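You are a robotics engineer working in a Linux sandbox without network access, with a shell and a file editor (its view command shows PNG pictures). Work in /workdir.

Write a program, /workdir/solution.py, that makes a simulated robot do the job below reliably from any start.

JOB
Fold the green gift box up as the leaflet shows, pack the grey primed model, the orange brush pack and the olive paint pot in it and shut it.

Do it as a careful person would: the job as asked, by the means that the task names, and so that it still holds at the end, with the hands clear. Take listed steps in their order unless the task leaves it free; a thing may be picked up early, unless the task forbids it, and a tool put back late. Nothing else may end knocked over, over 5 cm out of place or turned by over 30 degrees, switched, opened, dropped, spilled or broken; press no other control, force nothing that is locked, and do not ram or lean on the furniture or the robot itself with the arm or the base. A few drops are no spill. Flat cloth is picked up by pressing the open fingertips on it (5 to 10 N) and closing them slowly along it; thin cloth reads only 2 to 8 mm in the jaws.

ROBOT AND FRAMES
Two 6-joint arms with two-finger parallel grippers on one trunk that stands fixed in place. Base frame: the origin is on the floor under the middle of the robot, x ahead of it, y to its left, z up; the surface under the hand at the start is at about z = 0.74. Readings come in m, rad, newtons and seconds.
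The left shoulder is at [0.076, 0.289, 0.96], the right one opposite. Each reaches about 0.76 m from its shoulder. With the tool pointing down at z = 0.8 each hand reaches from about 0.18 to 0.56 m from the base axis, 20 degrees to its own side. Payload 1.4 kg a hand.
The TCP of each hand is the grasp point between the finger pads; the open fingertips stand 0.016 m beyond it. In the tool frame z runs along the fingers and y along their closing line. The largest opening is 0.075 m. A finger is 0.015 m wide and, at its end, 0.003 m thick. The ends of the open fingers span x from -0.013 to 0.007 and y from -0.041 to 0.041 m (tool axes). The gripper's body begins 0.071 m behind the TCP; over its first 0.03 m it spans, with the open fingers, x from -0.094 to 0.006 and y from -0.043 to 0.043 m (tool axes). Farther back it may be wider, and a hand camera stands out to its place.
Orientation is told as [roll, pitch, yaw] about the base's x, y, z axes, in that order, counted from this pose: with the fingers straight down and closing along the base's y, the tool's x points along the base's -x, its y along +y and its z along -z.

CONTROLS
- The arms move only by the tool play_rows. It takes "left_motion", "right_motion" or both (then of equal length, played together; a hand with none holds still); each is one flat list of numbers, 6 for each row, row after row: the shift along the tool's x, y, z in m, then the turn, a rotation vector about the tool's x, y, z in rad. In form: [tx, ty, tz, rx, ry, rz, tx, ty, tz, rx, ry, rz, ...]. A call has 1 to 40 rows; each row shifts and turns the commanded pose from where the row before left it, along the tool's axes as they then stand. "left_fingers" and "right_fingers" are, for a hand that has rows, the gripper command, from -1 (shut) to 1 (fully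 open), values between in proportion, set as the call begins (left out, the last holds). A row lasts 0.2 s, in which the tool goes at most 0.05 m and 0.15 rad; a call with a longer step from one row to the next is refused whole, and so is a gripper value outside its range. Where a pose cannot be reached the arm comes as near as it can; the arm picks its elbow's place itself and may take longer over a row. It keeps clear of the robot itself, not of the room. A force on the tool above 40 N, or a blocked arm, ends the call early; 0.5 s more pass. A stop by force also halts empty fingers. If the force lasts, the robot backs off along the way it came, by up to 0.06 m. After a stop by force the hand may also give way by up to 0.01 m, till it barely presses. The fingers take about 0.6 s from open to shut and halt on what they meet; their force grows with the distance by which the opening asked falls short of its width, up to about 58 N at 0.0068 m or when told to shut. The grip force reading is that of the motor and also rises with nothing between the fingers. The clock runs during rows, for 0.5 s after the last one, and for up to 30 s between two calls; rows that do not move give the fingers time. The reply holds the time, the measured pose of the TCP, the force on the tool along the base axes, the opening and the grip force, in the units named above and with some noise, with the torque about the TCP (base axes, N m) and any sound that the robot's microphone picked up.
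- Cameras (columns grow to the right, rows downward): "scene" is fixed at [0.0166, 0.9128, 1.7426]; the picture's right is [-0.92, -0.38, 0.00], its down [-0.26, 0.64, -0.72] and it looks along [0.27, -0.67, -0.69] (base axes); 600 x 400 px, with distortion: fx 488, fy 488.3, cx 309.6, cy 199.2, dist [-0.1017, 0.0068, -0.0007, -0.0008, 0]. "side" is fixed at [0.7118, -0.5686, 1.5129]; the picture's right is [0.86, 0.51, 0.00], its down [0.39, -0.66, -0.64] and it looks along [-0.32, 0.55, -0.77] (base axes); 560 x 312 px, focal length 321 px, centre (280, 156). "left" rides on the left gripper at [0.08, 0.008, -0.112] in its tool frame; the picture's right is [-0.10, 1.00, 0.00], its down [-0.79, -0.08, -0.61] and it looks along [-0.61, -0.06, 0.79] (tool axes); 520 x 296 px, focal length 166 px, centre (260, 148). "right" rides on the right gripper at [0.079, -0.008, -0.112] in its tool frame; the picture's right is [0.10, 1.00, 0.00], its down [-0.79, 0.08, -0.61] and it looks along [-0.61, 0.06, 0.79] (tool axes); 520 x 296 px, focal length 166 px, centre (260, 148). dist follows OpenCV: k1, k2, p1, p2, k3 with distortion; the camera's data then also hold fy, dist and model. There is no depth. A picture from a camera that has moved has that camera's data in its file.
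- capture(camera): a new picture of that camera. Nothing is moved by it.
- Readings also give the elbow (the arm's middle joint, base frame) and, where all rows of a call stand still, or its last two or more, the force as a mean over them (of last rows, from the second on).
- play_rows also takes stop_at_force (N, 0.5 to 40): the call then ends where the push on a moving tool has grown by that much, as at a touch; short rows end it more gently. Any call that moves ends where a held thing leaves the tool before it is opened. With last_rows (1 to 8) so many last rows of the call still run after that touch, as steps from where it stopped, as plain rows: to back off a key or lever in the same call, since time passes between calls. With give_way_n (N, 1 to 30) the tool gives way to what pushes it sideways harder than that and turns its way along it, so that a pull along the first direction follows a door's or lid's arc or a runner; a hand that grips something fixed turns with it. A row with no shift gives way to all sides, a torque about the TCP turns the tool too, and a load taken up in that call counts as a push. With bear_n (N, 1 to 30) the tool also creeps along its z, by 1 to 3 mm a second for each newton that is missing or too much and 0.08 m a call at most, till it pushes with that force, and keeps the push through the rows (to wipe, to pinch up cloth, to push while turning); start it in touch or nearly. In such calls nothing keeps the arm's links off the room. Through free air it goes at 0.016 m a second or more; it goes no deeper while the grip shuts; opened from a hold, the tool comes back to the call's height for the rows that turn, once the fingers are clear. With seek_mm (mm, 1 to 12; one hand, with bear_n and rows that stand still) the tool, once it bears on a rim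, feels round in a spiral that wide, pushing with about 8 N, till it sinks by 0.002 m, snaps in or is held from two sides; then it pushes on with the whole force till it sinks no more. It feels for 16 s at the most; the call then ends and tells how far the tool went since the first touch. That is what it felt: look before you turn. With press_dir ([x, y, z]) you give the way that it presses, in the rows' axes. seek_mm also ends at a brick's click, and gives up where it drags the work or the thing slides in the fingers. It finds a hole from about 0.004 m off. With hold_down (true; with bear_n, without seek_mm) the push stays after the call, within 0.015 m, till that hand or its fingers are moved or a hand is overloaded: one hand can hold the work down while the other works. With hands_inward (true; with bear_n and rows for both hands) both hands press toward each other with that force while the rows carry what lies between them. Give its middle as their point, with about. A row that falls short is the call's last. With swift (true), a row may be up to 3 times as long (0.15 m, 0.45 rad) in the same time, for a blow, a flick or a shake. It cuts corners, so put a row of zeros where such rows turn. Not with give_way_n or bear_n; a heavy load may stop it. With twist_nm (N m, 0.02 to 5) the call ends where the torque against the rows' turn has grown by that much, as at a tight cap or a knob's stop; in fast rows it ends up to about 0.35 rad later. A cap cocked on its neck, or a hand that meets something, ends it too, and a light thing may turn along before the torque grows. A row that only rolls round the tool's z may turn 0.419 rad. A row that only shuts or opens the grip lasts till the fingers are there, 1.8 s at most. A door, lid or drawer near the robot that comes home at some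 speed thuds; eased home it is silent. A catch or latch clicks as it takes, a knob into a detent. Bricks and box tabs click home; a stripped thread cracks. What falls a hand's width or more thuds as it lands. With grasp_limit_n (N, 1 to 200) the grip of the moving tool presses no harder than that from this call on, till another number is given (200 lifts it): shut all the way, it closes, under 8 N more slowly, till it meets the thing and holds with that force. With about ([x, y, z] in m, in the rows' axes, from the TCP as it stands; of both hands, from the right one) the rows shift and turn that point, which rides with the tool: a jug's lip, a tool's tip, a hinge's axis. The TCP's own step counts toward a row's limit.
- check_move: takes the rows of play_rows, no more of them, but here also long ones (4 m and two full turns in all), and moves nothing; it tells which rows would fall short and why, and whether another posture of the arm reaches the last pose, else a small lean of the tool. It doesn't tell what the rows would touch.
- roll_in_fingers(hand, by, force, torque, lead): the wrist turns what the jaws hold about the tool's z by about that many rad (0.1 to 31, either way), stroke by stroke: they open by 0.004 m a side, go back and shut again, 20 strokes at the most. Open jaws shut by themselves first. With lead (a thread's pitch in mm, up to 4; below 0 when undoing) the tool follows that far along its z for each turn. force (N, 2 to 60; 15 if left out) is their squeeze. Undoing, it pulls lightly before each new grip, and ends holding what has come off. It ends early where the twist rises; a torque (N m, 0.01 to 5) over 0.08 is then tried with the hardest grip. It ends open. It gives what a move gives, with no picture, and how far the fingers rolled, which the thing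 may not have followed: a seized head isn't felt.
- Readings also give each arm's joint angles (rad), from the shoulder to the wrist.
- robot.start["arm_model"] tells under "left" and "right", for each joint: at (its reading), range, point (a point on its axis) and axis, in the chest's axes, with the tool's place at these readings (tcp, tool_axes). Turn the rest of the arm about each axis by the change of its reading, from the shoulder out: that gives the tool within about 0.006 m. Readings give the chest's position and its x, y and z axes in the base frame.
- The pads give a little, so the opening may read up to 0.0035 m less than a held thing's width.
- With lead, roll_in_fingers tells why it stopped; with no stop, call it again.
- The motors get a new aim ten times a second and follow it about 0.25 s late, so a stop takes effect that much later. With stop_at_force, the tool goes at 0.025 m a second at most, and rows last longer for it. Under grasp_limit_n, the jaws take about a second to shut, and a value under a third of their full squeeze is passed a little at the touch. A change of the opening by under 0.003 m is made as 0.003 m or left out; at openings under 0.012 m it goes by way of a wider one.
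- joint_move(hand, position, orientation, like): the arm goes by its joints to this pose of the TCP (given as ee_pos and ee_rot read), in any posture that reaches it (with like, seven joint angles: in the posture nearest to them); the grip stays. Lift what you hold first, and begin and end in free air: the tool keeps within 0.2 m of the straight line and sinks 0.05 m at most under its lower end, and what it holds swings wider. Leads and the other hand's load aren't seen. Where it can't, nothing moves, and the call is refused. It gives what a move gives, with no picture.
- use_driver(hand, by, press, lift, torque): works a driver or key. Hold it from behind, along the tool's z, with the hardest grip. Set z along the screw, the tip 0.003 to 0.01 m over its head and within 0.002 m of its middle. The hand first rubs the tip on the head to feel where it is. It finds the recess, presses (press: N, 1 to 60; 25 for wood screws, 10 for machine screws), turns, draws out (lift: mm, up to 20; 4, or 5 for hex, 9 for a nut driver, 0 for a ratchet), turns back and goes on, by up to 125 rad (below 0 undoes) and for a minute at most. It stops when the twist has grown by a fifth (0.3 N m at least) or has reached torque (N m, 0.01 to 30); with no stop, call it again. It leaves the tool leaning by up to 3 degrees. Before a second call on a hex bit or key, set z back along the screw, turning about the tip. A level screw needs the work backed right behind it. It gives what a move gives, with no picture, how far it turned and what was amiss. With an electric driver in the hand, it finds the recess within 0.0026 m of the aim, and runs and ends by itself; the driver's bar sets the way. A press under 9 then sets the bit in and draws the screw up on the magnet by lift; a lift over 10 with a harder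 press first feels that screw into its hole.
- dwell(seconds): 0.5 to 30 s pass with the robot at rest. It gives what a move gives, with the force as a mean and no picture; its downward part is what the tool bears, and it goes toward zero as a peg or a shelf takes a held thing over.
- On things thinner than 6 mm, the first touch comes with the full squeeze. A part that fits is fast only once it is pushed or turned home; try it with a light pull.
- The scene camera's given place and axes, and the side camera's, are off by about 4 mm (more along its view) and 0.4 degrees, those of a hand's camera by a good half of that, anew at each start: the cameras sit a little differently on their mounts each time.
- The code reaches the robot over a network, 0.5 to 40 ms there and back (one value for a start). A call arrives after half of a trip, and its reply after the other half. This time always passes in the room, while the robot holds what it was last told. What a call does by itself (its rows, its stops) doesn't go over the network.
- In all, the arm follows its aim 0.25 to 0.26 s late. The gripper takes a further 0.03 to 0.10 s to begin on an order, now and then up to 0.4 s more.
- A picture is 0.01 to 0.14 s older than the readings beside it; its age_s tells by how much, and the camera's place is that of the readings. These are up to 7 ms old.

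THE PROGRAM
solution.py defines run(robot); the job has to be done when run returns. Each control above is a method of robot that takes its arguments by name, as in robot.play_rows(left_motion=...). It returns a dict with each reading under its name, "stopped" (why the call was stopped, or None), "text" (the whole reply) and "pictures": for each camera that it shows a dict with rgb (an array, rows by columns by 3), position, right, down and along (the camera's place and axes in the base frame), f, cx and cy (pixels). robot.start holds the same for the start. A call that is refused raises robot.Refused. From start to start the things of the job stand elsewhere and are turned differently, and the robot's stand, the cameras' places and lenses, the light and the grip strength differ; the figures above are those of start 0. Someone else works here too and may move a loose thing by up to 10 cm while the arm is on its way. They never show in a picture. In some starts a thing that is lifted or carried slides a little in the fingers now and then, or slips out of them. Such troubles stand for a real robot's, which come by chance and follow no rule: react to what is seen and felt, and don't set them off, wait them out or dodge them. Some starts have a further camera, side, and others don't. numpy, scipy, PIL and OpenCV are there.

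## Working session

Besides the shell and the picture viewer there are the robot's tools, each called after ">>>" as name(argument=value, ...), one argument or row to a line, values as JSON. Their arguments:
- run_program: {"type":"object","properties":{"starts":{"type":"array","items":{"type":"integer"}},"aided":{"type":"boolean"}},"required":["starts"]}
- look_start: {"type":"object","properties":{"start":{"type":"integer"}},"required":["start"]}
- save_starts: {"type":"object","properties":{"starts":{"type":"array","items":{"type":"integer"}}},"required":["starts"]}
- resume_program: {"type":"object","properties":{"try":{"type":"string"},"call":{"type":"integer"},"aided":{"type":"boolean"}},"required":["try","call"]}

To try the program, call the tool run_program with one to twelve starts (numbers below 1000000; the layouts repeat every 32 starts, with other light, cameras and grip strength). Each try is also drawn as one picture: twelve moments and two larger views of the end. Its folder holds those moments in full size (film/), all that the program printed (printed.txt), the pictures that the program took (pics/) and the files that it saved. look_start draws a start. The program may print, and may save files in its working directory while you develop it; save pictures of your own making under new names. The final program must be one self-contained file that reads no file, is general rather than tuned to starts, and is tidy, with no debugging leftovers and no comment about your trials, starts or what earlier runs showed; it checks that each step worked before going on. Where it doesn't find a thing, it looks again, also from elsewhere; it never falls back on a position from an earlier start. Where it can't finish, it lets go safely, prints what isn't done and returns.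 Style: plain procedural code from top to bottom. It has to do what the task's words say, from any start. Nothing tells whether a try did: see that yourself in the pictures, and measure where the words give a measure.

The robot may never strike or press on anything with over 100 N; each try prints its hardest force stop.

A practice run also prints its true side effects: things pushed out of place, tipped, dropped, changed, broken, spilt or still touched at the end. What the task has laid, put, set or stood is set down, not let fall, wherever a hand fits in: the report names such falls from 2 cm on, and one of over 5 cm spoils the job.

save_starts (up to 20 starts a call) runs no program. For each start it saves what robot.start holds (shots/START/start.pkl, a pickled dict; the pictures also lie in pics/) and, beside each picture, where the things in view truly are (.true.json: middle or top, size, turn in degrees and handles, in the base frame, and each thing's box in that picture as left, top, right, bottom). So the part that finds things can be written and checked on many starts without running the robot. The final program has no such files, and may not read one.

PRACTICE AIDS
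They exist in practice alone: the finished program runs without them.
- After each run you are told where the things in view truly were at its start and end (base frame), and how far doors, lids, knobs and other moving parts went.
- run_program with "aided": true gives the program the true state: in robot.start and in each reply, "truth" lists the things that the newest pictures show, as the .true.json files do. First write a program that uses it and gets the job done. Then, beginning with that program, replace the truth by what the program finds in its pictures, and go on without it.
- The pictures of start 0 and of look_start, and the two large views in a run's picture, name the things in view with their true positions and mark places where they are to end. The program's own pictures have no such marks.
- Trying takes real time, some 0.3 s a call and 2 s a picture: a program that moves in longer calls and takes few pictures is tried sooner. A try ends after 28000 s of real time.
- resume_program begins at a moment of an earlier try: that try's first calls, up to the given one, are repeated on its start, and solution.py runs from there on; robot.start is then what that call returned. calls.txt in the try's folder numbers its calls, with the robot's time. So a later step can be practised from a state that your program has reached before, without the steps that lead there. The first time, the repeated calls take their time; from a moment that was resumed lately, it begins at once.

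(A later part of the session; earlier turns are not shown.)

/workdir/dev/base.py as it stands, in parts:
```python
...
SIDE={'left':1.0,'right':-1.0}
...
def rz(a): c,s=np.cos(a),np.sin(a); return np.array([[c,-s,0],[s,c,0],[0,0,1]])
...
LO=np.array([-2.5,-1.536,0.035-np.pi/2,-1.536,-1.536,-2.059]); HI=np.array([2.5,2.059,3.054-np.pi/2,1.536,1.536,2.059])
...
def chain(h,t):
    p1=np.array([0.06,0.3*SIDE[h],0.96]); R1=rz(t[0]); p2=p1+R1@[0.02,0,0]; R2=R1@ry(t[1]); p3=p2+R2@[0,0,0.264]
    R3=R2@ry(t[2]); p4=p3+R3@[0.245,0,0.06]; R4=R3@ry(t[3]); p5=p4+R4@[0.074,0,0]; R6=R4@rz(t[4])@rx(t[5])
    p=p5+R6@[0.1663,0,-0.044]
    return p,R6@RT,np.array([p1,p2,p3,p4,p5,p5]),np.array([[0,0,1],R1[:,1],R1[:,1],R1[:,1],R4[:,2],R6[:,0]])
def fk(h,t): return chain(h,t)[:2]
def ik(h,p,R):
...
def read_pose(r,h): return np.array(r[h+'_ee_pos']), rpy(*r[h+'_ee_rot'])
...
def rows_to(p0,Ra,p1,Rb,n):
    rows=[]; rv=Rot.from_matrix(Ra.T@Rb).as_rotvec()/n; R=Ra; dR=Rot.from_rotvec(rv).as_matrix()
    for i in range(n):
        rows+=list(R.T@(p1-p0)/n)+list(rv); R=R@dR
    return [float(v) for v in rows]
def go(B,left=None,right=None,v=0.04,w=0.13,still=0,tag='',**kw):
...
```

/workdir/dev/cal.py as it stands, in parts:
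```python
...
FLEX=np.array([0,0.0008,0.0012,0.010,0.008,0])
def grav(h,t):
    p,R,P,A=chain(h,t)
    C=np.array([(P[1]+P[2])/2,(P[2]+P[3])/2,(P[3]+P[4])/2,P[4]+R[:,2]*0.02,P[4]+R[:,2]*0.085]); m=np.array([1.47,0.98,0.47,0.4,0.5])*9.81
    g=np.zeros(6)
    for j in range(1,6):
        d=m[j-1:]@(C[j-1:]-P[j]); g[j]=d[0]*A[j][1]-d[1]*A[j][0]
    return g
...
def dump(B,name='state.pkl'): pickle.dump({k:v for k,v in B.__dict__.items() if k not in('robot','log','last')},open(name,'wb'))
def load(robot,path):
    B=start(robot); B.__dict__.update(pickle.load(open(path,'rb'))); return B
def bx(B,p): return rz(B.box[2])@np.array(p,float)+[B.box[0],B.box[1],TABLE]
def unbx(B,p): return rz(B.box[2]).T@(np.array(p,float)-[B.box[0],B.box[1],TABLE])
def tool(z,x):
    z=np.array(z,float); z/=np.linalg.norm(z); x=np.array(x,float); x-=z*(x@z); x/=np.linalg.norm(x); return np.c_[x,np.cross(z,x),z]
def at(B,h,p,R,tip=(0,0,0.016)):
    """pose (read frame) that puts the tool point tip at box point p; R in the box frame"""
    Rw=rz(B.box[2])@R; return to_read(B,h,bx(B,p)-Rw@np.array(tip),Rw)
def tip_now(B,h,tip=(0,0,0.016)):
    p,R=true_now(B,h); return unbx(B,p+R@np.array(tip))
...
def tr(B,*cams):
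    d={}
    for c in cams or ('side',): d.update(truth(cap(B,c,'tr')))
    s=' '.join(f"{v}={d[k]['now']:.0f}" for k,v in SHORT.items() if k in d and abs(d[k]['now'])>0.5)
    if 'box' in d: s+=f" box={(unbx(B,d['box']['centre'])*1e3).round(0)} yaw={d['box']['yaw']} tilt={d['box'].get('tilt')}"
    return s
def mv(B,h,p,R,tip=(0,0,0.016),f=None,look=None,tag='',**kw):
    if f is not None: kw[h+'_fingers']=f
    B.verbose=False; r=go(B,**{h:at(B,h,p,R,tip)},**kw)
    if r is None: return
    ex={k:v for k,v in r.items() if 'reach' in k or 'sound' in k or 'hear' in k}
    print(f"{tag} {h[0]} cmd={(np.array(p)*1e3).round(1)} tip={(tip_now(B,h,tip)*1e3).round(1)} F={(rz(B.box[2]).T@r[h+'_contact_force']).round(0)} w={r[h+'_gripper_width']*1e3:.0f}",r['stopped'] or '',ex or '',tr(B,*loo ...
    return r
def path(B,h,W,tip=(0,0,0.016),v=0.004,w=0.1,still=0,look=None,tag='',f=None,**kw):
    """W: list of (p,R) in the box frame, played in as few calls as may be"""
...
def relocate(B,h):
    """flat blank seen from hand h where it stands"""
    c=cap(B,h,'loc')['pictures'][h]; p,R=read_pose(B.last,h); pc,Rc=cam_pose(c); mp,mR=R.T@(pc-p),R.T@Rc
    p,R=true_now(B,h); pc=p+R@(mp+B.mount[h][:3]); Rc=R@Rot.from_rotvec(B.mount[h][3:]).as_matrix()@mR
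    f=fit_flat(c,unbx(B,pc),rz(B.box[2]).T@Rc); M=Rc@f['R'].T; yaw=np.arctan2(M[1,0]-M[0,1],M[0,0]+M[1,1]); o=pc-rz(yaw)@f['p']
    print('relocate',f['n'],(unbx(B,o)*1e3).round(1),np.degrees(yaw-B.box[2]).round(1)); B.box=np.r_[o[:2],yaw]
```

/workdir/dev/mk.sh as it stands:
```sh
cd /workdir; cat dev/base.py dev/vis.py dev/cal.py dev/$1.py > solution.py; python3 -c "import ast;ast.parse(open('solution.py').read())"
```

View /workdir/tmp/a.png

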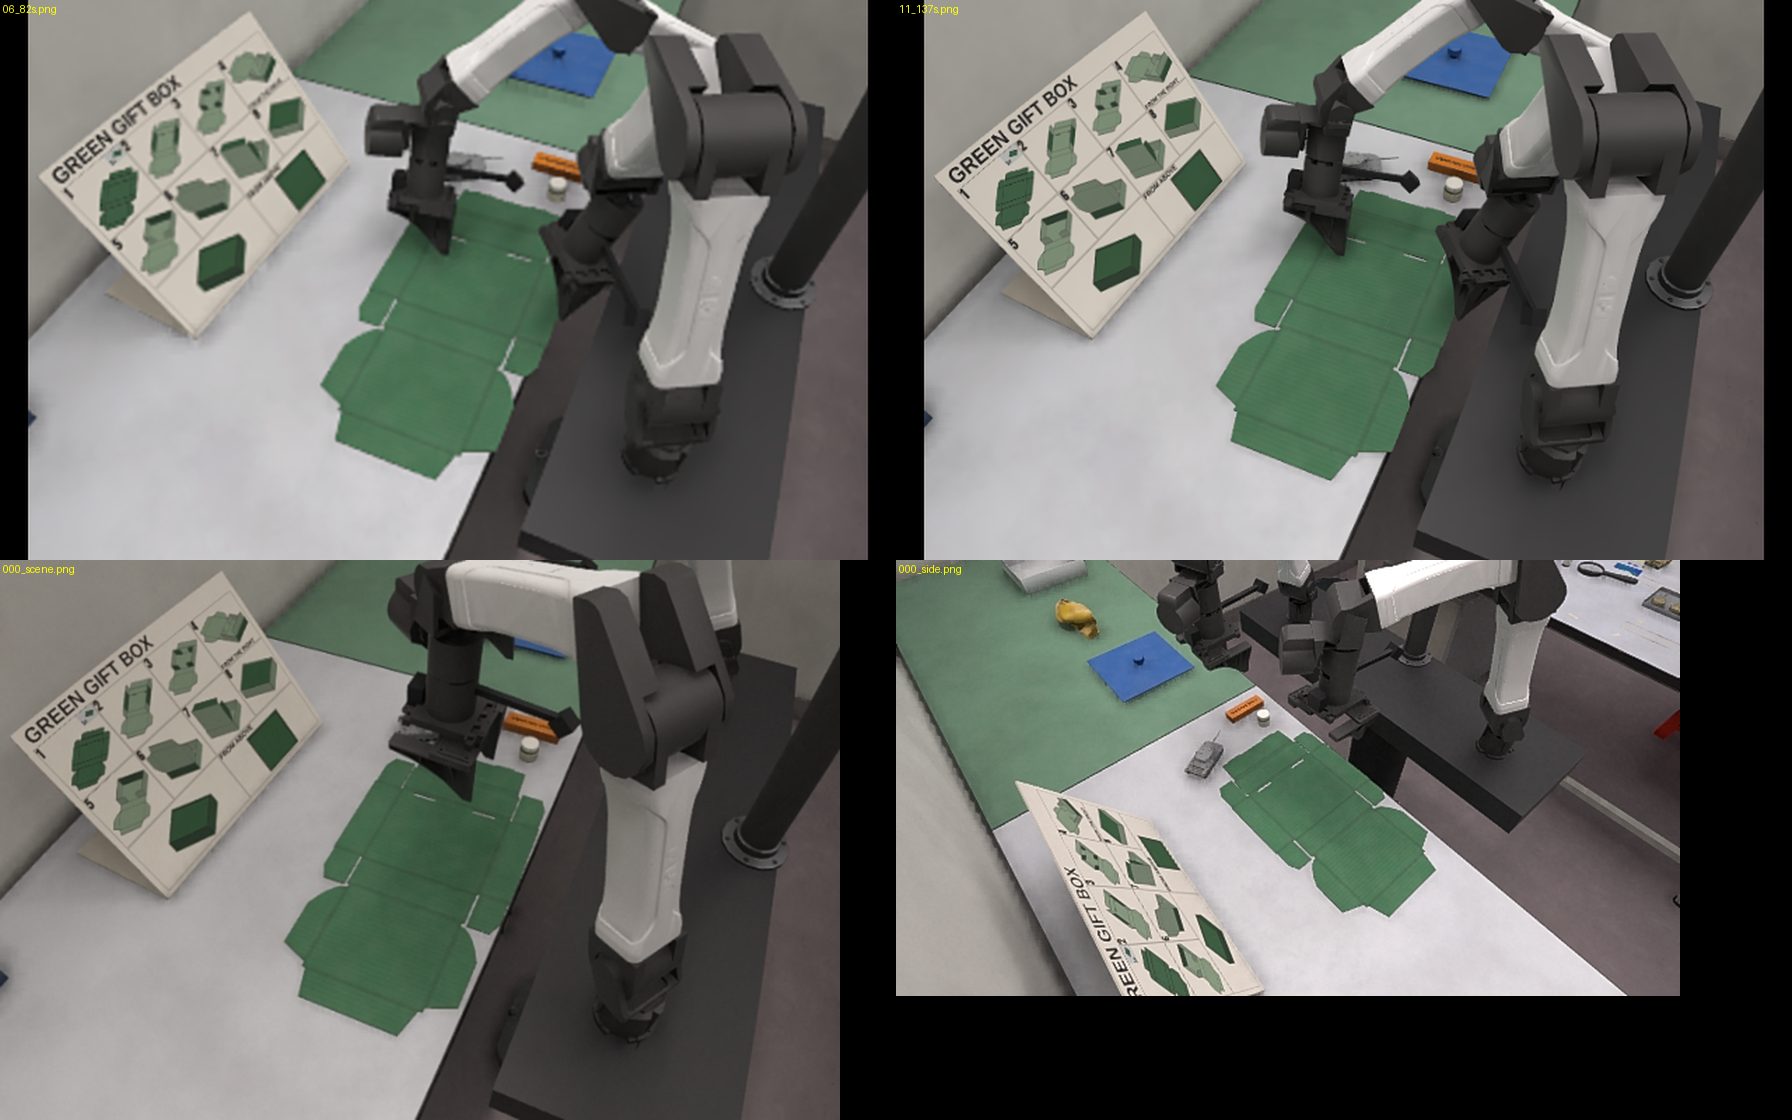

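```bash
cd /workdir; cat > dev/e6.py <<'E'
def run(robot):
    B=load(robot,'/workdir/runs/005_start22/state.pkl')
    Rd=tool((0,0,-1),(-1,0,0))
    mv(B,'left',(0.02,0.03,0.04),Rd); mv(B,'left',(0.02,0.03,-0.012),Rd,v=0.01)
    path(B,'left',[((-0.012,0.03,-0.012),Rd)],v=0.005); path(B,'left',[((-0.01,0.03,0.003),Rd),((0.0,0.03,0.09),Rd)],v=0.02,still=2,look=('side',))
    relocate(B,'left'); mv(B,'left',(-0.10,0.08,0.09),Rd)
    Rr=tool((0.0,0.4,-1),(-1,-0.3,0))
    mv(B,'right',(0.055,-0.03,0.04),Rr,f=-1)
    mv(B,'right',(0.055,-0.03,-0.035),Rr,v=0.01)
    a=np.radians(12); Rl=tool((np.sin(a),0,-np.cos(a)),(0,1,0)); T=(-0.002,0.0375*np.sign(-Rl[0,1]),0.016)
    L=('left','right')
    mv(B,'left',(-0.147,0.04,0.06),Rl,T)
    mv(B,'left',(-0.147,0.04,-0.008),Rl,T,still=1,v=0.01); dump(B,'s1.pkl')
    for p in ((-0.125,0.04,-0.008),(-0.125,0.04,0),(-0.125,0.04,0.008),(-0.12,0.04,0.016),(-0.112,0.04,0.024),(-0.1,0.04,0.03),(-0.092,0.04,0.03)): path(B,'left',[(p,Rl)],T,v=0.003,look=L)
    def arc(deg,r): d=np.radians(deg); return (-0.0914-r*np.cos(d),0.04,r*np.sin(d))
    path(B,'left',[((-0.14,0.04,0.02),Rl)],T,v=0.01,look=L)
    robot.dwell(seconds=5); print(tr(B,*L))
    for d in (110,130,150):
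        path(B,'left',[(arc(30,0.045),Rl),(arc(60,0.04),Rl),(arc(90,0.035),Rl),(arc(d,0.035),Rl)],T,v=0.006,look=L)
        path(B,'left',[(arc(90,0.035),Rl),((-0.14,0.04,0.02),Rl)],T,v=0.01,look=L)
        robot.dwell(seconds=5); print(tr(B,*L))
    robot.dwell(seconds=30); print(tr(B,*L))
    dump(B)
E
sh dev/mk.sh e6
```

```text
(no output)
```

>>> resume_program(
  try="005_start22",
  call=24,
  aided=true,
)

```text
start 22: the program ran to its end; ended at 134 s after 68 calls; force stops 0; side effects: gift is still touched; picture: runs/012_start22/film.png
truly, at the start (base frame, m): green gift box middle [0.38, 0.076, 0.741], turned 2.0 degrees; grey primed model middle [0.477, -0.145, 0.757], turned -62.0 degrees; green gift box inside top [0.38, 0.078, 0.743], turned 2.0 degrees; orange brush pack middle [0.321, -0.212, 0.75], turned 0.0 degrees; olive paint pot middle [0.309, -0.15, 0.756], turned -64.0 degrees; green gift box left side middle [0.264, 0.073, 0.741], turned to 0.0 degrees (shut 90.0, open 0.0); green gift box left back ear middle [0.261, 0.173, 0.741], turned to 0.0 degrees (shut 90.0, open 0.0); green gift box back wall middle [0.377, 0.177, 0.741], turned to -0.0 degrees (shut 90.0, open 0.0); green gift box inner wall middle [0.384, -0.081, 0.741], turned to -0.0 degrees (shut 90.0, open 0.0); green gift box wall top middle [0.383, -0.053, 0.741], turned to -0.0 degrees (shut 90.0, open 0.0); green gift box left front ear middle [0.267, -0.03, 0.741], turned to -0.0 degrees (shut 90.0, open 0.0); green gift box front wall middle [0.383, -0.025, 0.741], turned to -0.0 degrees (shut 90.0, open 0.0); green gift box left lid wing middle [0.268, 0.273, 0.741], turned to 0.0 degrees (shut 90.0, open 0.0); green gift box lid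 middle [0.374, 0.273, 0.741], turned to 0.0 degrees (shut 90.0, open 0.0); green gift box right side middle [0.496, 0.079, 0.741], turned to 0.0 degrees (shut 90.0, open 0.0); green gift box right back ear middle [0.493, 0.18, 0.741], turned to 0.0 degrees (shut 90.0, open 0.0)
truly, at the end (base frame, m): green gift box middle [0.378, 0.08, 0.741], turned 1.0 degrees; grey primed model middle [0.477, -0.145, 0.757], turned -62.0 degrees; green gift box inside top [0.378, 0.082, 0.743], turned 1.0 degrees; orange brush pack middle [0.321, -0.212, 0.75], turned 0.0 degrees; green gift box left side middle [0.261, 0.078, 0.742], turned to 1.2 degrees (shut 90.0, open 0.0); green gift box right side middle [0.494, 0.082, 0.742], turned to 0.0 degrees (shut 90.0, open 0.0); green gift box left back ear middle [0.26, 0.179, 0.742], turned to 0.0 degrees (shut 90.0, open 0.0); green gift box right front ear middle [0.495, -0.02, 0.742], turned to 0.0 degrees (shut 90.0, open 0.0); green gift box front wall middle [0.379, -0.021, 0.742], turned to 0.0 degrees (shut 90.0, open 0.0); green gift box wall top middle [0.38, -0.049, 0.742], turned to -0.0 degrees (shut 90.0, open 0.0); green gift box back wall middle [0.376, 0.182, 0.741], turned to 0.0 degrees (shut 90.0, open 0.0); green gift box inner wall middle [0.38, -0.076, 0.742], turned to -0.0 degrees (shut 90.0, open 0.0); green gift box left front ear middle [0.263, -0.024, 0.742], turned to -0.0 degrees (shut 90.0, open 0.0); green gift box right back ear middle [0.492, 0.183, 0.742], turned to 0.0 degrees (shut 90.0, open 0.0); green gift box left lid wing middle [0.268, 0.279, 0.742], turned to 0.0 degrees (shut 90.0, open 0.0); green gift box lid middle [0.374, 0.277, 0.741], turned to -0.0 degrees (shut 90.0,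 open 0.0)
truly, parts that move: green gift box left side turns from 90 (shut) to 0 (open) degrees: 0 at the start, 0 to 2 on the way, 1.2 at the end; green gift box left back ear turns from 90 (shut) to 0 (open) degrees: 0 at the start, 0 to 0 on the way, 0 at the end; green gift box back wall turns from 90 (shut) to 0 (open) degrees: -0 at the start, -0 to -0 on the way, 0 at the end; green gift box inner wall turns from 90 (shut) to 0 (open) degrees: -0 at the start, -0 to -0 on the way, -0 at the end; green gift box wall top turns from 90 (shut) to 0 (open) degrees: -0 at the start, -0 to -0 on the way, -0 at the end; green gift box left front ear turns from 90 (shut) to 0 (open) degrees: -0 at the start, -0 to -0 on the way, -0 at the end; green gift box front wall turns from 90 (shut) to 0 (open) degrees: -0 at the start, -0 to -0 on the way, 0 at the end; green gift box left lid wing turns from 90 (shut) to 0 (open) degrees: 0 at the start, 0 to 0 on the way, 0 at the end
 l cmd=[20. 30. 40.] tip=[19.1 30.1 40.4] F=[-5.  3.  1.] w=75   
 l cmd=[ 20.  30. -12.] tip=[21.  29.4  1.4] F=[-0.  1.  6.] w=75   
 l cmd=[-12.  30. -12.] tip=[12.5 27.1  2.2] F=[3. 1. 5.] w=75   
 l cmd=[ 0. 30. 90.] tip=[-0.7 31.  86.3] F=[-1.  1.  0.] w=75    box=[-8. 11.  2.] yaw=2.0 tilt=0
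relocate 146 [-3.4  1.6  0.1] -0.1
 l cmd=[-100.   80.   90.] tip=[-97.6  81.9  86.3] F=[ 4. -2. -1.] w=75   
 r cmd=[ 55. -30.  40.] tip=[ 55.3 -30.2  44.1] F=[-6. -6.  1.] w=0   
 r cmd=[ 55. -30. -35.] tip=[ 57.5 -27.2  -1. ] F=[-3. -5.  9.] w=0   
 l cmd=[-147.   40.   60.] tip=[-147.1   39.5   59.3] F=[ 1. -0.  0.] w=75   
 l cmd=[-147.   40.   -8.] tip=[-148.4   40.1   -7.7] F=[-0.  0.  0.] w=75   
 l cmd=[-125.   40.   -8.] tip=[-137.3   42.    -9. ] F=[-4.  3.  0.] w=75    box=[-3. 13.  1.] yaw=2.0 tilt=0
 l cmd=[-125.   40.    0.] tip=[-137.2   42.4   -4.4] F=[-3. -0. -2.] w=75   LS=2 box=[-3. 13.  1.] yaw=1.0 tilt=0
 l cmd=[-125.   40.    8.] tip=[-134.4   43.2    5.5] F=[-0. -0. -4.] w=75   LS=1 box=[-2. 14.  1.] yaw=1.0 tilt=0
 l cmd=[-120.   40.   16.] tip=[-124.2   39.5   14.4] F=[ 0. -0. -1.] w=75   LS=1 box=[-2. 14.  1.] yaw=1.0 tilt=0
 l cmd=[-112.   40.   24.] tip=[-116.9   39.3   21.7] F=[-1. -1. -1.] w=75   LS=1 box=[-2. 14.  1.] yaw=1.0 tilt=0
 l cmd=[-100.   40.   30.] tip=[-103.8   39.6   28.3] F=[-0. -0.  0.] w=75   LS=1 box=[-2. 14.  1.] yaw=1.0 tilt=0
 l cmd=[-92.  40.  30.] tip=[-92.9  39.4  30.9] F=[-1.  1.  1.] w=75   LS=1 box=[-2. 14.  1.] yaw=1.0 tilt=0
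 l cmd=[-140.   40.   20.] tip=[-140.1   40.6   21.6] F=[ 3. -1. -2.] w=75   LS=1 box=[-2. 14.  1.] yaw=1.0 tilt=0
LS=1 box=[-2. 14.  1.] yaw=1.0 tilt=0
 l cmd=[-79.  40.  33.] tip=[-80.2  39.5  34.6] F=[-2.  1.  1.] w=75   LS=1 box=[-2. 14.  1.] yaw=1.0 tilt=0
 l cmd=[-140.   40.   20.] tip=[-140.6   39.2   20.6] F=[ 0. -1. -1.] w=75   LS=1 box=[-2. 15.  1.] yaw=1.0 tilt=0
LS=1 box=[-2. 15.  1.] yaw=1.0 tilt=0
 l cmd=[-69.  40.  27.] tip=[-71.5  39.1  29. ] F=[-4.  3.  2.] w=75   LS=1 box=[-2. 15.  1.] yaw=1.0 tilt=0
 l cmd=[-140.   40.   20.] tip=[-141.4   40.4   21.4] F=[ 2. -2. -1.] w=75   LS=1 box=[-2. 15.  1.] yaw=1.0 tilt=0
LS=1 box=[-2. 15.  1.] yaw=1.0 tilt=0
 l cmd=[-61.  40.  17.] tip=[-62.3  40.7  20.3] F=[-3.  1.  1.] w=75   LS=1 box=[-2. 15.  1.] yaw=1.0 tilt=0
 l cmd=[-140.   40.   20.] tip=[-140.1   39.5   20.5] F=[ 1. -2. -1.] w=75   LS=1 box=[-2. 15.  1.] yaw=1.0 tilt=0
LS=1 box=[-2. 15.  1.] yaw=1.0 tilt=0
LS=1 box=[-1. 15.  1.] yaw=1.0 tilt=0
```

```bash
cd /workdir; sed -n 24,40p runs/012_start22/calls.txt; cat > dev/e7.py <<'E'
def run(robot):
    B=load(robot,'/workdir/runs/012_start22/s1.pkl')
    Rr=tool((0.0,0.4,-1),(-1,-0.3,0))
    mv(B,'right',(0.055,-0.03,0.01),Rr,v=0.02); mv(B,'right',(0.0,-0.055,0.01),Rr,v=0.02)
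    mv(B,'right',(0.0,-0.055,-0.055),Rr,v=0.01)
    a=np.radians(12); Rl=tool((np.sin(a),0,-np.cos(a)),(0,1,0)); T=(-0.002,0.0375*np.sign(-Rl[0,1]),0.016)
    L=('left','right')
    for p in ((-0.125,0.04,-0.008),(-0.105,0.04,-0.008),(-0.105,0.04,-0.002),(-0.105,0.04,0.004),(-0.105,0.04,0.010),(-0.105,0.04,0.016),(-0.105,0.04,0.024),(-0.1,0.04,0.03),(-0.092,0.04,0.03)): path(B,'left',[(p,Rl)],T,v=0.003,look=L)
    def arc(deg,r): d=np.radians(deg); return (-0.0914-r*np.cos(d),0.04,r*np.sin(d))
    path(B,'left',[((-0.14,0.04,0.02),Rl)],T,v=0.01,look=L)
    robot.dwell(seconds=5); print(tr(B,*L))
    dump(B)
E
sh dev/mk.sh e7
```

```text
24 33.8 s play_rows
25 36.1 s play_rows
26 37.8 s play_rows
27 39.7 s play_rows
28 41.8 s play_rows
29 41.8 s capture
30 41.8 s capture
31 43.0 s play_rows
32 45.5 s play_rows
33 47.6 s play_rows
34 50.7 s play_rows
35 52.9 s play_rows
36 55.0 s play_rows
37 55.0 s capture
38 55.0 s capture
39 56.1 s play_rows
40 56.1 s capture
```

>>> resume_program(
  try="012_start22",
  call=35,
  aided=true,
)

```text
start 22: the program ran to its end; ended at 76 s after 36 calls; force stops 0; side effects: gift is still touched; picture: runs/013_start22/film.png
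truly, at the start (base frame, m): green gift box middle [0.38, 0.076, 0.741], turned 2.0 degrees; grey primed model middle [0.477, -0.145, 0.757], turned -62.0 degrees; green gift box inside top [0.38, 0.078, 0.743], turned 2.0 degrees; orange brush pack middle [0.321, -0.212, 0.75], turned 0.0 degrees; olive paint pot middle [0.309, -0.15, 0.756], turned -64.0 degrees; green gift box left side middle [0.264, 0.073, 0.741], turned to 0.0 degrees (shut 90.0, open 0.0); green gift box left back ear middle [0.261, 0.173, 0.741], turned to 0.0 degrees (shut 90.0, open 0.0); green gift box back wall middle [0.377, 0.177, 0.741], turned to -0.0 degrees (shut 90.0, open 0.0); green gift box inner wall middle [0.384, -0.081, 0.741], turned to -0.0 degrees (shut 90.0, open 0.0); green gift box wall top middle [0.383, -0.053, 0.741], turned to -0.0 degrees (shut 90.0, open 0.0); green gift box left front ear middle [0.267, -0.03, 0.741], turned to -0.0 degrees (shut 90.0, open 0.0); green gift box front wall middle [0.383, -0.025, 0.741], turned to -0.0 degrees (shut 90.0, open 0.0); green gift box left lid wing middle [0.268, 0.273, 0.741], turned to 0.0 degrees (shut 90.0, open 0.0); green gift box lid middle [0.374, 0.273, 0.741], turned to 0.0 degrees (shut 90.0, open 0.0); green gift box right side middle [0.496, 0.079, 0.741], turned to 0.0 degrees (shut 90.0, open 0.0); green gift box right back ear middle [0.493, 0.18, 0.741], turned to 0.0 degrees (shut 90.0, open 0.0)
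truly, at the end (base frame, m): green gift box middle [0.384, 0.088, 0.741], turned 0.0 degrees; grey primed model middle [0.477, -0.145, 0.757], turned -62.0 degrees; green gift box inside top [0.384, 0.09, 0.743], turned 0.0 degrees; orange brush pack middle [0.321, -0.212, 0.75], turned 0.0 degrees; green gift box front wall middle [0.383, -0.013, 0.742], turned to 0.0 degrees (shut 90.0, open 0.0); green gift box left side middle [0.268, 0.089, 0.742], turned to 1.0 degrees (shut 90.0, open 0.0); green gift box wall top middle [0.383, -0.041, 0.742], turned to -0.0 degrees (shut 90.0, open 0.0); green gift box left back ear middle [0.269, 0.19, 0.742], turned to 0.0 degrees (shut 90.0, open 0.0); green gift box inner wall middle [0.383, -0.068, 0.742], turned to -0.0 degrees (shut 90.0, open 0.0); green gift box right front ear middle [0.499, -0.015, 0.742], turned to 0.0 degrees (shut 90.0, open 0.0); green gift box left front ear middle [0.267, -0.013, 0.742], turned to 0.0 degrees (shut 90.0, open 0.0); green gift box right side middle [0.5, 0.088, 0.742], turned to 0.0 degrees (shut 90.0, open 0.0); green gift box back wall middle [0.385, 0.19, 0.742], turned to 0.0 degrees (shut 90.0, open 0.0); green gift box left lid wing middle [0.28, 0.289, 0.742], turned to 0.0 degrees (shut 90.0, open 0.0); green gift box right back ear middle [0.501, 0.188, 0.742], turned to 0.0 degrees (shut 90.0, open 0.0); green gift box lid middle [0.385, 0.286, 0.742], turned to -0.0 degrees (shut 90.0, open 0.0)
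truly, parts that move: green gift box left side turns from 90 (shut) to 0 (open) degrees: 0 at the start, 0 to 1 on the way, 1 at the end; green gift box left back ear turns from 90 (shut) to 0 (open) degrees: 0 at the start, 0 to 0 on the way, 0 at the end; green gift box back wall turns from 90 (shut) to 0 (open) degrees: -0 at the start, -0 to -0 on the way, 0 at the end; green gift box inner wall turns from 90 (shut) to 0 (open) degrees: -0 at the start, -0 to -0 on the way, -0 at the end; green gift box wall top turns from 90 (shut) to 0 (open) degrees: -0 at the start, -0 to -0 on the way, -0 at the end; green gift box left front ear turns from 90 (shut) to 0 (open) degrees: -0 at the start, -0 to -0 on the way, 0 at the end; green gift box front wall turns from 90 (shut) to 0 (open) degrees: -0 at the start, -0 to -0 on the way, 0 at the end; green gift box left lid wing turns from 90 (shut) to 0 (open) degrees: 0 at the start, 0 to 0 on the way, 0 at the end
 r cmd=[ 55. -30.  10.] tip=[ 52.1 -30.    6.3] F=[ 3.  2. -1.] w=0   
 r cmd=[  0. -55.  10.] tip=[ -0.9 -57.1   7.9] F=[ 4.  1. -1.] w=0   
 r cmd=[  0. -55. -55.] tip=[  4.4 -48.2  -1.9] F=[-2. -8. 21.] w=0   
 l cmd=[-125.   40.   -8.] tip=[-137.2   40.4   -7.8] F=[-4.  1.  2.] w=75    box=[-1. 19.  1.] yaw=2.0 tilt=0
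 l cmd=[-105.   40.   -8.] tip=[-136.5   40.6   -5.7] F=[-8. -2.  6.] w=75    box=[-1. 19.  1.] yaw=2.0 tilt=0
 l cmd=[-105.   40.   -2.] tip=[-136.4   40.6   -5.2] F=[-8. -2.  0.] w=75    box=[-1. 19.  1.] yaw=2.0 tilt=0
 l cmd=[-105.   40.    4.] tip=[-136.2   40.9   -4.7] F=[-5. -4. -6.] w=75    box=[-1. 19.  1.] yaw=2.0 tilt=0
 l cmd=[-105.   40.   10.] tip=[-135.1   44.4    0.5] F=[-0. -3. -3.] w=75   LS=1 box=[ 0. 20.  2.] yaw=2.0 tilt=0
 l cmd=[-105.   40.   16.] tip=[-110.9   43.5   13.5] F=[-1. -0. -0.] w=75   LS=1 box=[ 5. 23.  1.] yaw=0.0 tilt=0
 l cmd=[-105.   40.   24.] tip=[-108.2   40.    22.2] F=[ 0.  0. -1.] w=75   LS=1 box=[ 5. 23.  1.] yaw=0.0 tilt=0
 l cmd=[-100.   40.   30.] tip=[-104.9   38.4   27.9] F=[-2.  1. -1.] w=75   LS=1 box=[ 5. 23.  1.] yaw=0.0 tilt=0
 l cmd=[-92.  40.  30.] tip=[-94.8  39.   31. ] F=[-1. -0. -0.] w=75   LS=1 box=[ 5. 23.  1.] yaw=0.0 tilt=0
 l cmd=[-140.   40.   20.] tip=[-142.2   41.7   18.6] F=[ 0. -1.  0.] w=75   LS=1 box=[ 5. 23.  1.] yaw=0.0 tilt=0
LS=1 box=[ 5. 23.  1.] yaw=0.0 tilt=0
```

```bash
cd /workdir; ls runs/*/log.pkl; cat > tmp/kp.py <<'E'
import sys; sys.path.insert(0,'dev')
from base import *
import glob
D=[]
for f in glob.glob('runs/*/log.pkl'):
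    for tag,r,cmd in pickle.load(open(f,'rb')):
        if 'left_ee_pos' not in r or any('reach' in k for k in r) or r.get('stopped'): continue
        for h in ('left','right'):
            p,R=read_pose(r,h); t=ik(h,p,R)[0]; tc=ik(h,*cmd[h])[0]
            _,_,P,A=chain(h,t); F=np.array(r[h+'_contact_force']); T=np.array(r[h+'_wrist_torque'])
            tau=np.array([A[j]@(np.cross(p-P[j],F)+T) for j in range(6)])
            D.append(np.r_[tc-t,tau])
D=np.array(D); print(len(D))
for j in range(6):
    ok=np.abs(D[:,j])<0.15
    A=np.c_[D[ok,j],np.ones(ok.sum())]; c=np.linalg.lstsq(A,D[ok,6+j],rcond=None)[0]
    print(j,c,np.std(A@c-D[ok,6+j]),np.std(D[ok,j]),np.std(D[ok,6+j]),np.percentile(np.abs(D[ok,j]),[50,90,100]))
E
python3 tmp/kp.py
```

```text
runs/003_start0/log.pkl
runs/004_start13/log.pkl
runs/004_start22/log.pklTraceback (most recent call last):
  File "/workdir/tmp/kp.py", line 6, in <module>
    for tag,r,cmd in pickle.load(open(f,'rb')):
        ^^^^^^^^^
ValueError: not enough values to unpack (expected 3, got 2)
```

```bash
cd /workdir; sed -i 's/for tag,r,cmd in pickle.load(open(f,.rb.)):/for e in pickle.load(open(f,"rb")):\n        if len(e)<3: continue\n        tag,r,cmd=e/' tmp/kp.py; python3 tmp/kp.py
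```

```text
248
0 [-2.0085  0.0209] 0.26278291438300705 0.010540820727023637 0.2636343845375712 [0.0043 0.0074 0.0793]
1 [0.0892 0.0882] 0.29448940959069103 0.020000995504400616 0.2944948182451865 [0.0052 0.0125 0.1461]
2 [-0.5774  0.1941] 0.6014973103857766 0.02188195208464618 0.6016299959055621 [0.0039 0.0125 0.1485]
3 [-1.1865  0.123 ] 0.4668229426834894 0.03085657537559231 0.46825649084340826 [0.0024 0.0175 0.1491]
4 [-0.09    0.0045] 0.09806584613712375 0.018163822656619408 0.09807948472602088 [0.0058 0.0107 0.1498]
5 [0.0259 0.0055] 0.0654737134515982 0.03155434657584635 0.06547881637441445 [0.0038 0.0104 0.147 ]
```

```bash
cd /workdir; cat >> dev/cal.py <<'E'
def joints(B,h):
    r=B.last; p,R=read_pose(r,h); t=ik(h,p,R)[0]; tc=ik(h,*B.cmd[h])[0]
    _,_,P,A=chain(h,t); F=np.array(r[h+'_contact_force']); T=np.array(r[h+'_wrist_torque'])
    return t,tc-t,np.array([A[j]@(np.cross(p-P[j],F)+T) for j in range(6)])
E
cat > dev/e8.py <<'E'
def run(robot):
    B=load(robot,'/workdir/runs/005_start22/state.pkl'); D=[]
    def m(h,p,R,**k):
        B.verbose=False; go(B,**{h:at(B,h,p,R)},still=2,**k); t,d,tau=joints(B,h); D.append((h,p,tip_now(B,h),t,d,tau,B.last[h+'_contact_force']))
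    Rd=tool((0,0,-1),(-1,0,0))
    m('left',(0.0,0.1,0.03),Rd,left_fingers=-1)
    for z in (0.02,0.01,0.005,0,-0.005,-0.01,-0.02,-0.03,-0.04,-0.03,-0.02,-0.01,-0.005,0,0.005,0.01,0.02,0.0,-0.03): m('left',(0,0.1,z),Rd,v=0.005)
    for x in (0.005,0.01,0.02,0.03,0.04,0.05,0.04,0.03,0.02,0.01,0,-0.01,-0.02,-0.03,-0.04,-0.02,0): m('left',(x,0.1,-0.03),Rd,v=0.005)
    print(tr(B))
    for y in (0.11,0.12,0.13,0.14,0.12,0.1,0.08,0.06,0.1): m('left',(0,y,-0.03),Rd,v=0.005)
    print(tr(B))
    m('left',(0,0.1,0.03),Rd)
    pickle.dump(D,open('D.pkl','wb'))
E
sh dev/mk.sh e8
```

```text
(no output)
```

>>> resume_program(
  try="005_start22",
  call=24,
  aided=true,
)

```text
start 22: the program ran to its end; ended at 106 s after 49 calls; force stops 0; side effects: none; picture: runs/014_start22/film.png
truly, at the start (base frame, m): green gift box middle [0.38, 0.076, 0.741], turned 2.0 degrees; grey primed model middle [0.477, -0.145, 0.757], turned -62.0 degrees; green gift box inside top [0.38, 0.078, 0.743], turned 2.0 degrees; orange brush pack middle [0.321, -0.212, 0.75], turned 0.0 degrees; olive paint pot middle [0.309, -0.15, 0.756], turned -64.0 degrees; green gift box left side middle [0.264, 0.073, 0.741], turned to 0.0 degrees (shut 90.0, open 0.0); green gift box left back ear middle [0.261, 0.173, 0.741], turned to 0.0 degrees (shut 90.0, open 0.0); green gift box back wall middle [0.377, 0.177, 0.741], turned to -0.0 degrees (shut 90.0, open 0.0); green gift box inner wall middle [0.384, -0.081, 0.741], turned to -0.0 degrees (shut 90.0, open 0.0); green gift box wall top middle [0.383, -0.053, 0.741], turned to -0.0 degrees (shut 90.0, open 0.0); green gift box left front ear middle [0.267, -0.03, 0.741], turned to -0.0 degrees (shut 90.0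, open 0.0); green gift box front wall middle [0.383, -0.025, 0.741], turned to -0.0 degrees (shut 90.0, open 0.0); green gift box left lid wing middle [0.268, 0.273, 0.741], turned to 0.0 degrees (shut 90.0, open 0.0); green gift box lid middle [0.374, 0.273, 0.741], turned to 0.0 degrees (shut 90.0, open 0.0); green gift box right side middle [0.496, 0.079, 0.741], turned to 0.0 degrees (shut 90.0, open 0.0); green gift box right back ear middle [0.493, 0.18, 0.741], turned to 0.0 degrees (shut 90.0, open 0.0)
truly, at the end (base frame, m): green gift box middle [0.38, 0.072, 0.742], turned 1.0 degrees; grey primed model middle [0.477, -0.145, 0.757], turned -62.0 degrees; green gift box inside top [0.38, 0.073, 0.743], turned 1.0 degrees; orange brush pack middle [0.321, -0.212, 0.75], turned 0.0 degrees; olive paint pot middle [0.309, -0.15, 0.756], turned -64.0 degrees; green gift box back wall middle [0.378, 0.173, 0.742], turned to -0.0 degrees (shut 90.0, open 0.0); green gift box lid middle [0.376, 0.269, 0.741], turned to 0.0 degrees (shut 90.0, open 0.0); green gift box left back ear middle [0.262, 0.17, 0.742], turned to 0.0 degrees (shut 90.0, open 0.0); green gift box right back ear middle [0.494, 0.175, 0.742], turned to 0.0 degrees (shut 90.0, open 0.0); green gift box left lid wing middle [0.27, 0.27, 0.742], turned to 0.0 degrees (shut 90.0, open 0.0); green gift box right lid wing middle [0.482, 0.274, 0.742], turned to 0.0 degrees (shut 90.0, open 0.0); green gift box left side middle [0.264, 0.069, 0.742], turned to 0.0 degrees (shut 90.0, open 0.0); green gift box right side middle [0.496, 0.074, 0.742], turned to 0.0 degrees (shut 90.0, open 0.0); green gift box lid flap middle [0.374, 0.36, 0.742], turned to -0.0 degrees (shut 90.0, open 0.0);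 green gift box front wall middle [0.382, -0.03, 0.742], turned to -0.0 degrees (shut 90.0, open 0.0); green gift box wall top middle [0.383, -0.057, 0.742], turned to 0.0 degrees (shut 90.0, open 0.0)
truly, parts that move: green gift box left side turns from 90 (shut) to 0 (open) degrees: 0 at the start, 0 to 0 on the way, 0 at the end; green gift box left back ear turns from 90 (shut) to 0 (open) degrees: 0 at the start, 0 to 0 on the way, 0 at the end; green gift box back wall turns from 90 (shut) to 0 (open) degrees: -0 at the start, -0 to -0 on the way, -0 at the end; green gift box inner wall turns from 90 (shut) to 0 (open) degrees: -0 at the start, -0 to -0 on the way, -0 at the end; green gift box wall top turns from 90 (shut) to 0 (open) degrees: -0 at the start, -0 to -0 on the way, 0 at the end; green gift box left front ear turns from 90 (shut) to 0 (open) degrees: -0 at the start, -0 to -0 on the way, -0 at the end; green gift box front wall turns from 90 (shut) to 0 (open) degrees: -0 at the start, -0 to -0 on the way, -0 at the end; green gift box left lid wing turns from 90 (shut) to 0 (open) degrees: 0 at the start, 0 to 0 on the way, 0 at the end
 box=[-2. 12.  1.] yaw=2.0 tilt=0
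 box=[-2.  8.  1.] yaw=1.0 tilt=0
```

```bash
cd /workdir; python3 - <<'E'
import pickle,numpy as np,glob
np.set_printoptions(precision=2,suppress=True,linewidth=200)
D=pickle.load(open(sorted(glob.glob('runs/*/D.pkl'))[-1],'rb'))
for h,p,tip,t,d,tau,F in D: print((np.array(p)*1e3).round(),(tip*1e3).round(1),(d*1e3).round()[:5],tau[:5],F)
d=np.array([x[4] for x in D]); tau=np.array([x[5] for x in D])
for j in range(6):
    A=np.c_[d[:,j],np.ones(len(d))]; c=np.linalg.lstsq(A,tau[:,j],rcond=None)[0]; print(j,c,np.std(A@c-tau[:,j]))
E
```

```text
[  0. 100.  30.] [-2.2 97.7 32.1] [  9.  13. -12.   4.  -3.] [-0.1   0.06  0.51  0.43 -0.06] [-1.6, 0.3, 0.7]
[  0. 100.  20.] [-0.3 98.2 22.8] [ 6. 12. -6.  2. -3.] [ 0.03  0.3   0.17 -0.    0.04] [0.0, 0.1, -0.8]
[  0. 100.  10.] [-0.5 98.5 12. ] [ 5. 10. -6.  3. -3.] [-0.29 -0.64 -0.26  0.14 -0.21] [-0.4, -0.9, 2.1]
[  0. 100.   5.] [ 0.4 98.6  7.8] [ 5. 11. -4.  2. -4.] [-0.1  -0.15 -0.06  0.04 -0.06] [-0.1, -0.3, 0.5]
[  0. 100.   0.] [ 0.2 99.6  2. ] [ 2.  8. -4.  1. -3.] [-0.34  0.25  1.07  0.82 -0.17] [-3.2, 0.1, 1.2]
[  0. 100.  -5.] [ 0.5 99.5  1.2] [  2.  19.  -2. -10.  -2.] [-0.4  -0.91  0.2   0.66 -0.21] [-2.3, -0.4, 4.0]
[  0. 100. -10.] [ 0.5 99.5  1. ] [  2.  30.   0. -24.  -2.] [-0.38 -1.5   0.09  0.87 -0.29] [-2.8, -0.2, 6.1]
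[  0. 100. -20.] [ 0.5 99.5  0.8] [  2.  55.   3. -52.  -2.] [-0.12 -2.76 -0.26  1.28 -0.15] [-3.2, 0.7, 10.5]
[  0. 100. -30.] [ 0.2 98.9  0.6] [  1.  76.  12. -87.   3.] [ 0.   -4.79 -1.43  1.37 -0.23] [-2.3, 0.8, 16.2]
[  0. 100. -40.] [ 0.2 98.9  0.4] [  -1.   97.   21. -123.    7.] [ 0.34 -6.46 -1.92  1.89 -0.19] [-2.7, 2.0, 21.9]
[  0. 100. -30.] [ 0.1 98.4  0.6] [  0.  71.  21. -96.   8.] [ 0.11 -4.95 -1.91  1.1  -0.14] [-0.7, 0.7, 16.0]
[  0. 100. -20.] [ 0.3 98.7  0.8] [ -0.  46.  17. -66.   7.] [-0.06 -4.09 -1.88  0.61 -0.22] [0.1, -0.2, 12.5]
[  0. 100. -10.] [ 0.3 98.7  1. ] [ -1.  24.  10. -34.   8.] [-0.02 -1.89 -1.1   0.1  -0.13] [0.8, -0.4, 5.4]
[  0. 100.  -5.] [ 0.2 98.5  1. ] [  0.  14.   4. -15.   7.] [ 0.08 -1.45 -1.34 -0.34 -0.09] [2.3, -0.6, 3.2]
[  0. 100.   0.] [ 0.3 99.   1.4] [-1.  2.  4. -5.  8.] [ 0.15 -0.17 -0.87 -0.68  0.03] [2.6, -0.5, -1.1]
[  0. 100.   5.] [-1.3 98.9  2.3] [ 1. -5. -5.  9.  7.] [ 0.35  0.19 -0.01 -0.12  0.14] [0.6, 0.9, -0.8]
[  0. 100.  10.] [-0.9 99.1  7. ] [-0. -7. -3.  9.  7.] [ 0.26  0.07  0.04 -0.01  0.11] [0.2, 0.7, -0.2]
[  0. 100.  20.] [ -1.8 100.2  16.7] [ -2.  -4. -10.  13.   6.] [-0.02  0.03 -0.19 -0.19 -0.09] [0.6, -0.4, -0.5]
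[  0. 100.   0.] [-0.5 98.9  1.5] [ 0.  5. -2. -1.  6.] [-0.22  0.03  0.51  0.43 -0.12] [-1.7, 0.0, 0.9]
[  0. 100. -30.] [-0.2 98.1  0.7] [  2.  72.  19. -95.   7.] [-0.04 -4.93 -1.51  1.43 -0.27] [-2.1, 0.7, 16.7]
[  5. 100. -30.] [ 0.2 99.2  0.6] [   3.   73.   12. -103.    6.] [ 0.09 -4.95 -1.34  1.53 -0.16] [-2.7, 1.2, 16.8]
[ 10. 100. -30.] [ 0.8 99.7  0.4] [   3.   67.   15. -120.   12.] [-0.21 -5.09 -1.65  1.37 -0.34] [-2.0, 0.1, 16.6]
[ 20. 100. -30.] [ 1.5 99.7  0.6] [   6.   62.   12. -146.   21.] [-0.17 -4.51 -1.    1.7  -0.26] [-3.0, 0.6, 15.5]
[ 30. 100. -30.] [ 1.7 99.6  0.6] [  10.   63.   -2. -161.   30.] [-0.39 -3.58 -0.25  1.84 -0.39] [-4.3, 0.3, 13.2]
[ 40. 100. -30.] [ 2.5 99.5  0.6] [  12.   53.    1. -192.   42.] [-0.6  -3.81 -0.02  2.33 -0.5 ] [-5.1, 0.0, 14.6]
[ 50. 100. -30.] [ 2.8 99.6  0.7] [  15.   49.   -9. -213.   49.] [-0.91 -3.53  0.3   2.56 -0.61] [-5.8, -0.7, 14.2]
[ 40. 100. -30.] [ 2.5 99.7  0.8] [   8.   48.    8. -200.   49.] [-0.47 -4.16 -1.21  1.44 -0.48] [-1.5, -0.8, 13.5]
[ 30. 100. -30.] [ 1.9 99.3  0.5] [   2.   51.   14. -176.   50.] [-0.18 -4.57 -1.31  1.54 -0.52] [-1.7, 0.1, 15.0]
[ 20. 100. -30.] [ 1.  98.5  0.7] [  -2.   57.   18. -152.   47.] [ 0.07 -4.78 -1.66  1.26 -0.35] [-1.0, 0.6, 15.2]
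[ 10. 100. -30.] [ 0.4 98.3  0.3] [  -4.   58.   27. -131.   36.] [ 0.31 -5.21 -1.97  1.17 -0.21] [-0.6, 1.3, 16.4]
[  0. 100. -30.] [ 0.3 98.6  0.4] [  -9.   64.   29. -104.   28.] [ 0.42 -5.62 -2.39  1.01 -0.19] [0.0, 1.3, 17.5]
[-10. 100. -30.] [-0.5 98.3  0.8] [-10.  73.  28. -75.  12.] [ 0.53 -6.2  -3.44  0.36 -0.16] [2.3, 0.9, 18.0]
[-20. 100. -30.] [-1.1 98.1  1.1] [-13.  73.  39. -59.   1.] [ 0.46 -6.17 -3.26  0.43 -0.12] [1.4, 1.0, 18.4]
[-30. 100. -30.] [-1.7 98.1  1.5] [-16.  77.  43. -35. -12.] [ 1.09 -6.14 -3.37  0.3   0.27] [2.2, 2.8, 18.4]
[-40. 100. -30.] [-2.6 98.2  1.4] [-18.  79.  47. -11. -27.] [ 1.28 -6.26 -3.59  0.08  0.37] [2.5, 3.3, 18.6]
[-20. 100. -30.] [-1.2 97.8  1. ] [ -4.  76.  35. -54. -16.] [ 0.53 -5.95 -2.67  0.84  0.06] [0.0, 1.7, 18.8]
[  0. 100. -30.] [ 0.4 99.5  0.5] [  -3.   68.   25. -100.    8.] [-0.02 -4.77 -1.52  1.33 -0.27] [-1.9, 0.5, 16.0]
[  0. 110. -30.] [  0.5 100.3   0.6] [  8.  64.  33. -99.  32.] [-0.32 -5.07 -2.27  0.85 -0.46] [-0.2, -1.0, 15.8]
[  0. 120. -30.] [  0.8 101.1   0.5] [ 16.  66.  29. -83.  64.] [-0.95 -5.32 -2.75  0.51 -0.85] [0.3, -3.1, 15.8]
[  0. 130. -30.] [  1.  101.7   0.3] [ 16.  65.  26. -68. 115.] [-1.58 -5.11 -2.57  0.54 -1.34] [-0.4, -4.8, 15.4]
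[  0. 140. -30.] [  2.7 106.2   0.4] [ 22.  64.  30. -63. 129.] [-1.65 -4.59 -2.04  0.7  -1.38] [-1.3, -4.7, 14.4]
[  0. 120. -30.] [  1.8 104.    0.5] [ -2.  69.  22. -75.  86.] [-0.16 -5.2  -1.92  1.09 -0.6 ] [-1.6, 0.2, 16.8]
[  0. 100. -30.] [  1.4 102.2   0.7] [-14.  74.  15. -90.  15.] [ 1.07 -4.79 -1.39  1.38  0.25] [-1.5, 3.9, 16.2]
[  0.  80. -30.] [  0.7 100.5   0.7] [ -25.   67.   21. -123.  -52.] [ 1.71 -5.19 -1.42  1.66  0.67] [-1.0, 5.7, 17.6]
[  0.  60. -30.] [ 0.5 90.1  0.8] [ -28.   71.   11. -128.  -88.] [ 2.15 -4.5  -1.08  1.68  1.11] [-0.1, 6.9, 15.6]
[  0. 100. -30.] [ 2.  94.6  0.6] [  3.  66.  30. -95.  18.] [-0.29 -4.98 -2.21  0.84 -0.39] [-0.2, -0.8, 15.4]
[  0. 100.  30.] [-2.9 98.4 29.3] [ 2. -1. -4. -1. 10.] [-0.33  0.52  0.23 -0.09 -0.14] [-0.2, -0.9, -1.6]
0 [-66.18   0.03] 0.22032636018190377
1 [-77.15   0.21] 0.5808945948854259
2 [-72.45  -0.29] 0.3703584398647265
3 [-10.12   0.12] 0.35386911932437204
4 [-10.49  -0.04] 0.15270637335716325
5 [-9.14 -0.  ] 0.04135446681799006
```

```bash
cd /workdir; cat >> dev/cal.py <<'E'
KP=np.array([80,80,80,10,10,10.]); FRIC=np.array([0.6,0.8,0.8,0.08,0.08,0.08])
def jac(h,t,pt):
    _,_,P,A=chain(h,t); return np.cross(A,pt-P),A
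def cmd_for(B,h,p,R,tip,F=(0,0,0),T=(0,0,0)):
    """tool point tip at box point p, pushing on the world with F, T (box frame)"""
    Rb=rz(B.box[2]); Rw=Rb@R; pw=bx(B,p); t,m=ik(h,pw-Rw@np.array(tip),Rw)
    Jv,Jw=jac(h,t,pw); tau=Jv@(Rb@np.array(F,float))+Jw@(Rb@np.array(T,float))
    t=t-B.off[h]-FLEX*(grav(h,t)-tau)+tau/KP
    return t,min(m,np.min(t-LO),np.min(HI-t))
def state(B,h,tip):
    t=ik(h,*read_pose(B.last,h))[0]; tau=KP*(ik(h,*B.cmd[h])[0]-t); p,R=fk(h,t+B.off[h]+FLEX*(grav(h,t)-tau)); pt=p+R@np.array(tip)
    Jv,_=jac(h,t+B.off[h],pt); F=np.linalg.lstsq(Jv/FRIC[:,None],tau/FRIC,rcond=None)[0]; Rb=rz(B.box[2])
    return unbx(B,pt),Rb.T@R,Rb.T@F
def play(B,look=None,tag='',v=0.01,w=0.1,still=0,**kw):
    """left=/right=: lists of (p,R,tip[,F[,T]]), of equal length"""
    H=[h for h in SIDE if h in kw]; W={h:kw.pop(h) for h in H}; rows={h:[] for h in H}; cur=dict(B.cmd)
    for i in range(len(W[H[0]])):
        nxt={}; n=1
        for h in H:
            t,m=cmd_for(B,h,*W[h][i])
            if m<0.005: print('UNREACHABLE',tag,h,W[h][i][0],t); raise SystemExit
            nxt[h]=fk(h,t); n=max(n,int(np.ceil(np.linalg.norm(nxt[h][0]-cur[h][0])/v)),int(np.ceil(Rot.from_matrix(cur[h][1].T@nxt[h][1]).magnitude()/w)))
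        for h in H: rows[h]+=rows_to(*cur[h],*nxt[h],n); cur[h]=nxt[h]
    for h in H: rows[h]+=[0.0]*6*still
    B.cmd=cur
    for i in range(0,len(rows[H[0]]),240):
        r=B.robot.play_rows(**{h+'_motion':rows[h][i:i+240] for h in H},**kw); B.last=r
    ex={k:str(v)[:90] for k,v in r.items() if 'reach' in k or 'sound' in k or 'hear' in k}; s=tag
    for h in H:
        p,R,F=state(B,h,W[h][-1][2]); e=np.degrees(Rot.from_matrix(R@W[h][-1][1].T).as_rotvec())
        s+=f" {h[0]} {(np.array(W[h][-1][0])*1e3).round().astype(int)} d={((p-W[h][-1][0])*1e3).round(1)} r={e.round(1)} F={F.round(1)} w={r[h+'_gripper_width']*1e3:.1f} g={r[h+'_grasp_force']:.0f}"
    print(s.replace('  ',' ').replace('[ ','['),r['stopped'] or '',ex or '',tr(B,*look) if look else '')
    return r
def fing(w): return float(np.clip(w/0.0375-1,-1,1))
E
cat > dev/e9.py <<'E'
def run(robot):
    B=load(robot,'/workdir/runs/005_start22/state.pkl'); L=('left',)
    y=0.03; xe=0.1395; xi=0.0725; N=22
    def Rt(psi):
        a=np.radians(psi); return tool((np.sin(a),0,-np.cos(a)),(0,1,0))
    inner=lambda w:(-0.002,-w/2-0.001,0.016)
    play(B,left=[((xi,y,0.05),Rt(-2.5),inner(0.072))],left_fingers=fing(0.072),v=0.04,still=1,look=L)
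    play(B,left=[((xi,y,0.003),Rt(-2.5),inner(0.072))],v=0.01)
    play(B,left=[((xi,y,0.003),Rt(-2.5),inner(0.072),(0,0,-N))],v=0.01,look=L)
    play(B,left=[((xi,y,0.003),Rt(-2.5),inner(0.066),(0,0,-N))],left_fingers=-1,grasp_limit_n=8,still=6,look=L)
    b=0.0914-xi
    for th in (3,6,10,15,20,30,40,50):
        t=np.radians(th); dx=b+0.048*np.cos(t); dz=0.048*np.sin(t)-0.003
        play(B,left=[((xi,y,0.003),Rt(np.degrees(np.arctan2(dz,dx))),inner(np.hypot(dx,dz)),(0,0,-N))],w=0.03,look=L,tag=str(th))
    play(B,left=[((xi,y,0.003),Rt(np.degrees(np.arctan2(dz,dx))),inner(0.072),(0,0,-5))],left_fingers=fing(0.072),still=3,look=L)
    robot.dwell(seconds=5); print(tr(B,*L))
    dump(B)
E
sh dev/mk.sh e9
```

```text
(no output)
```

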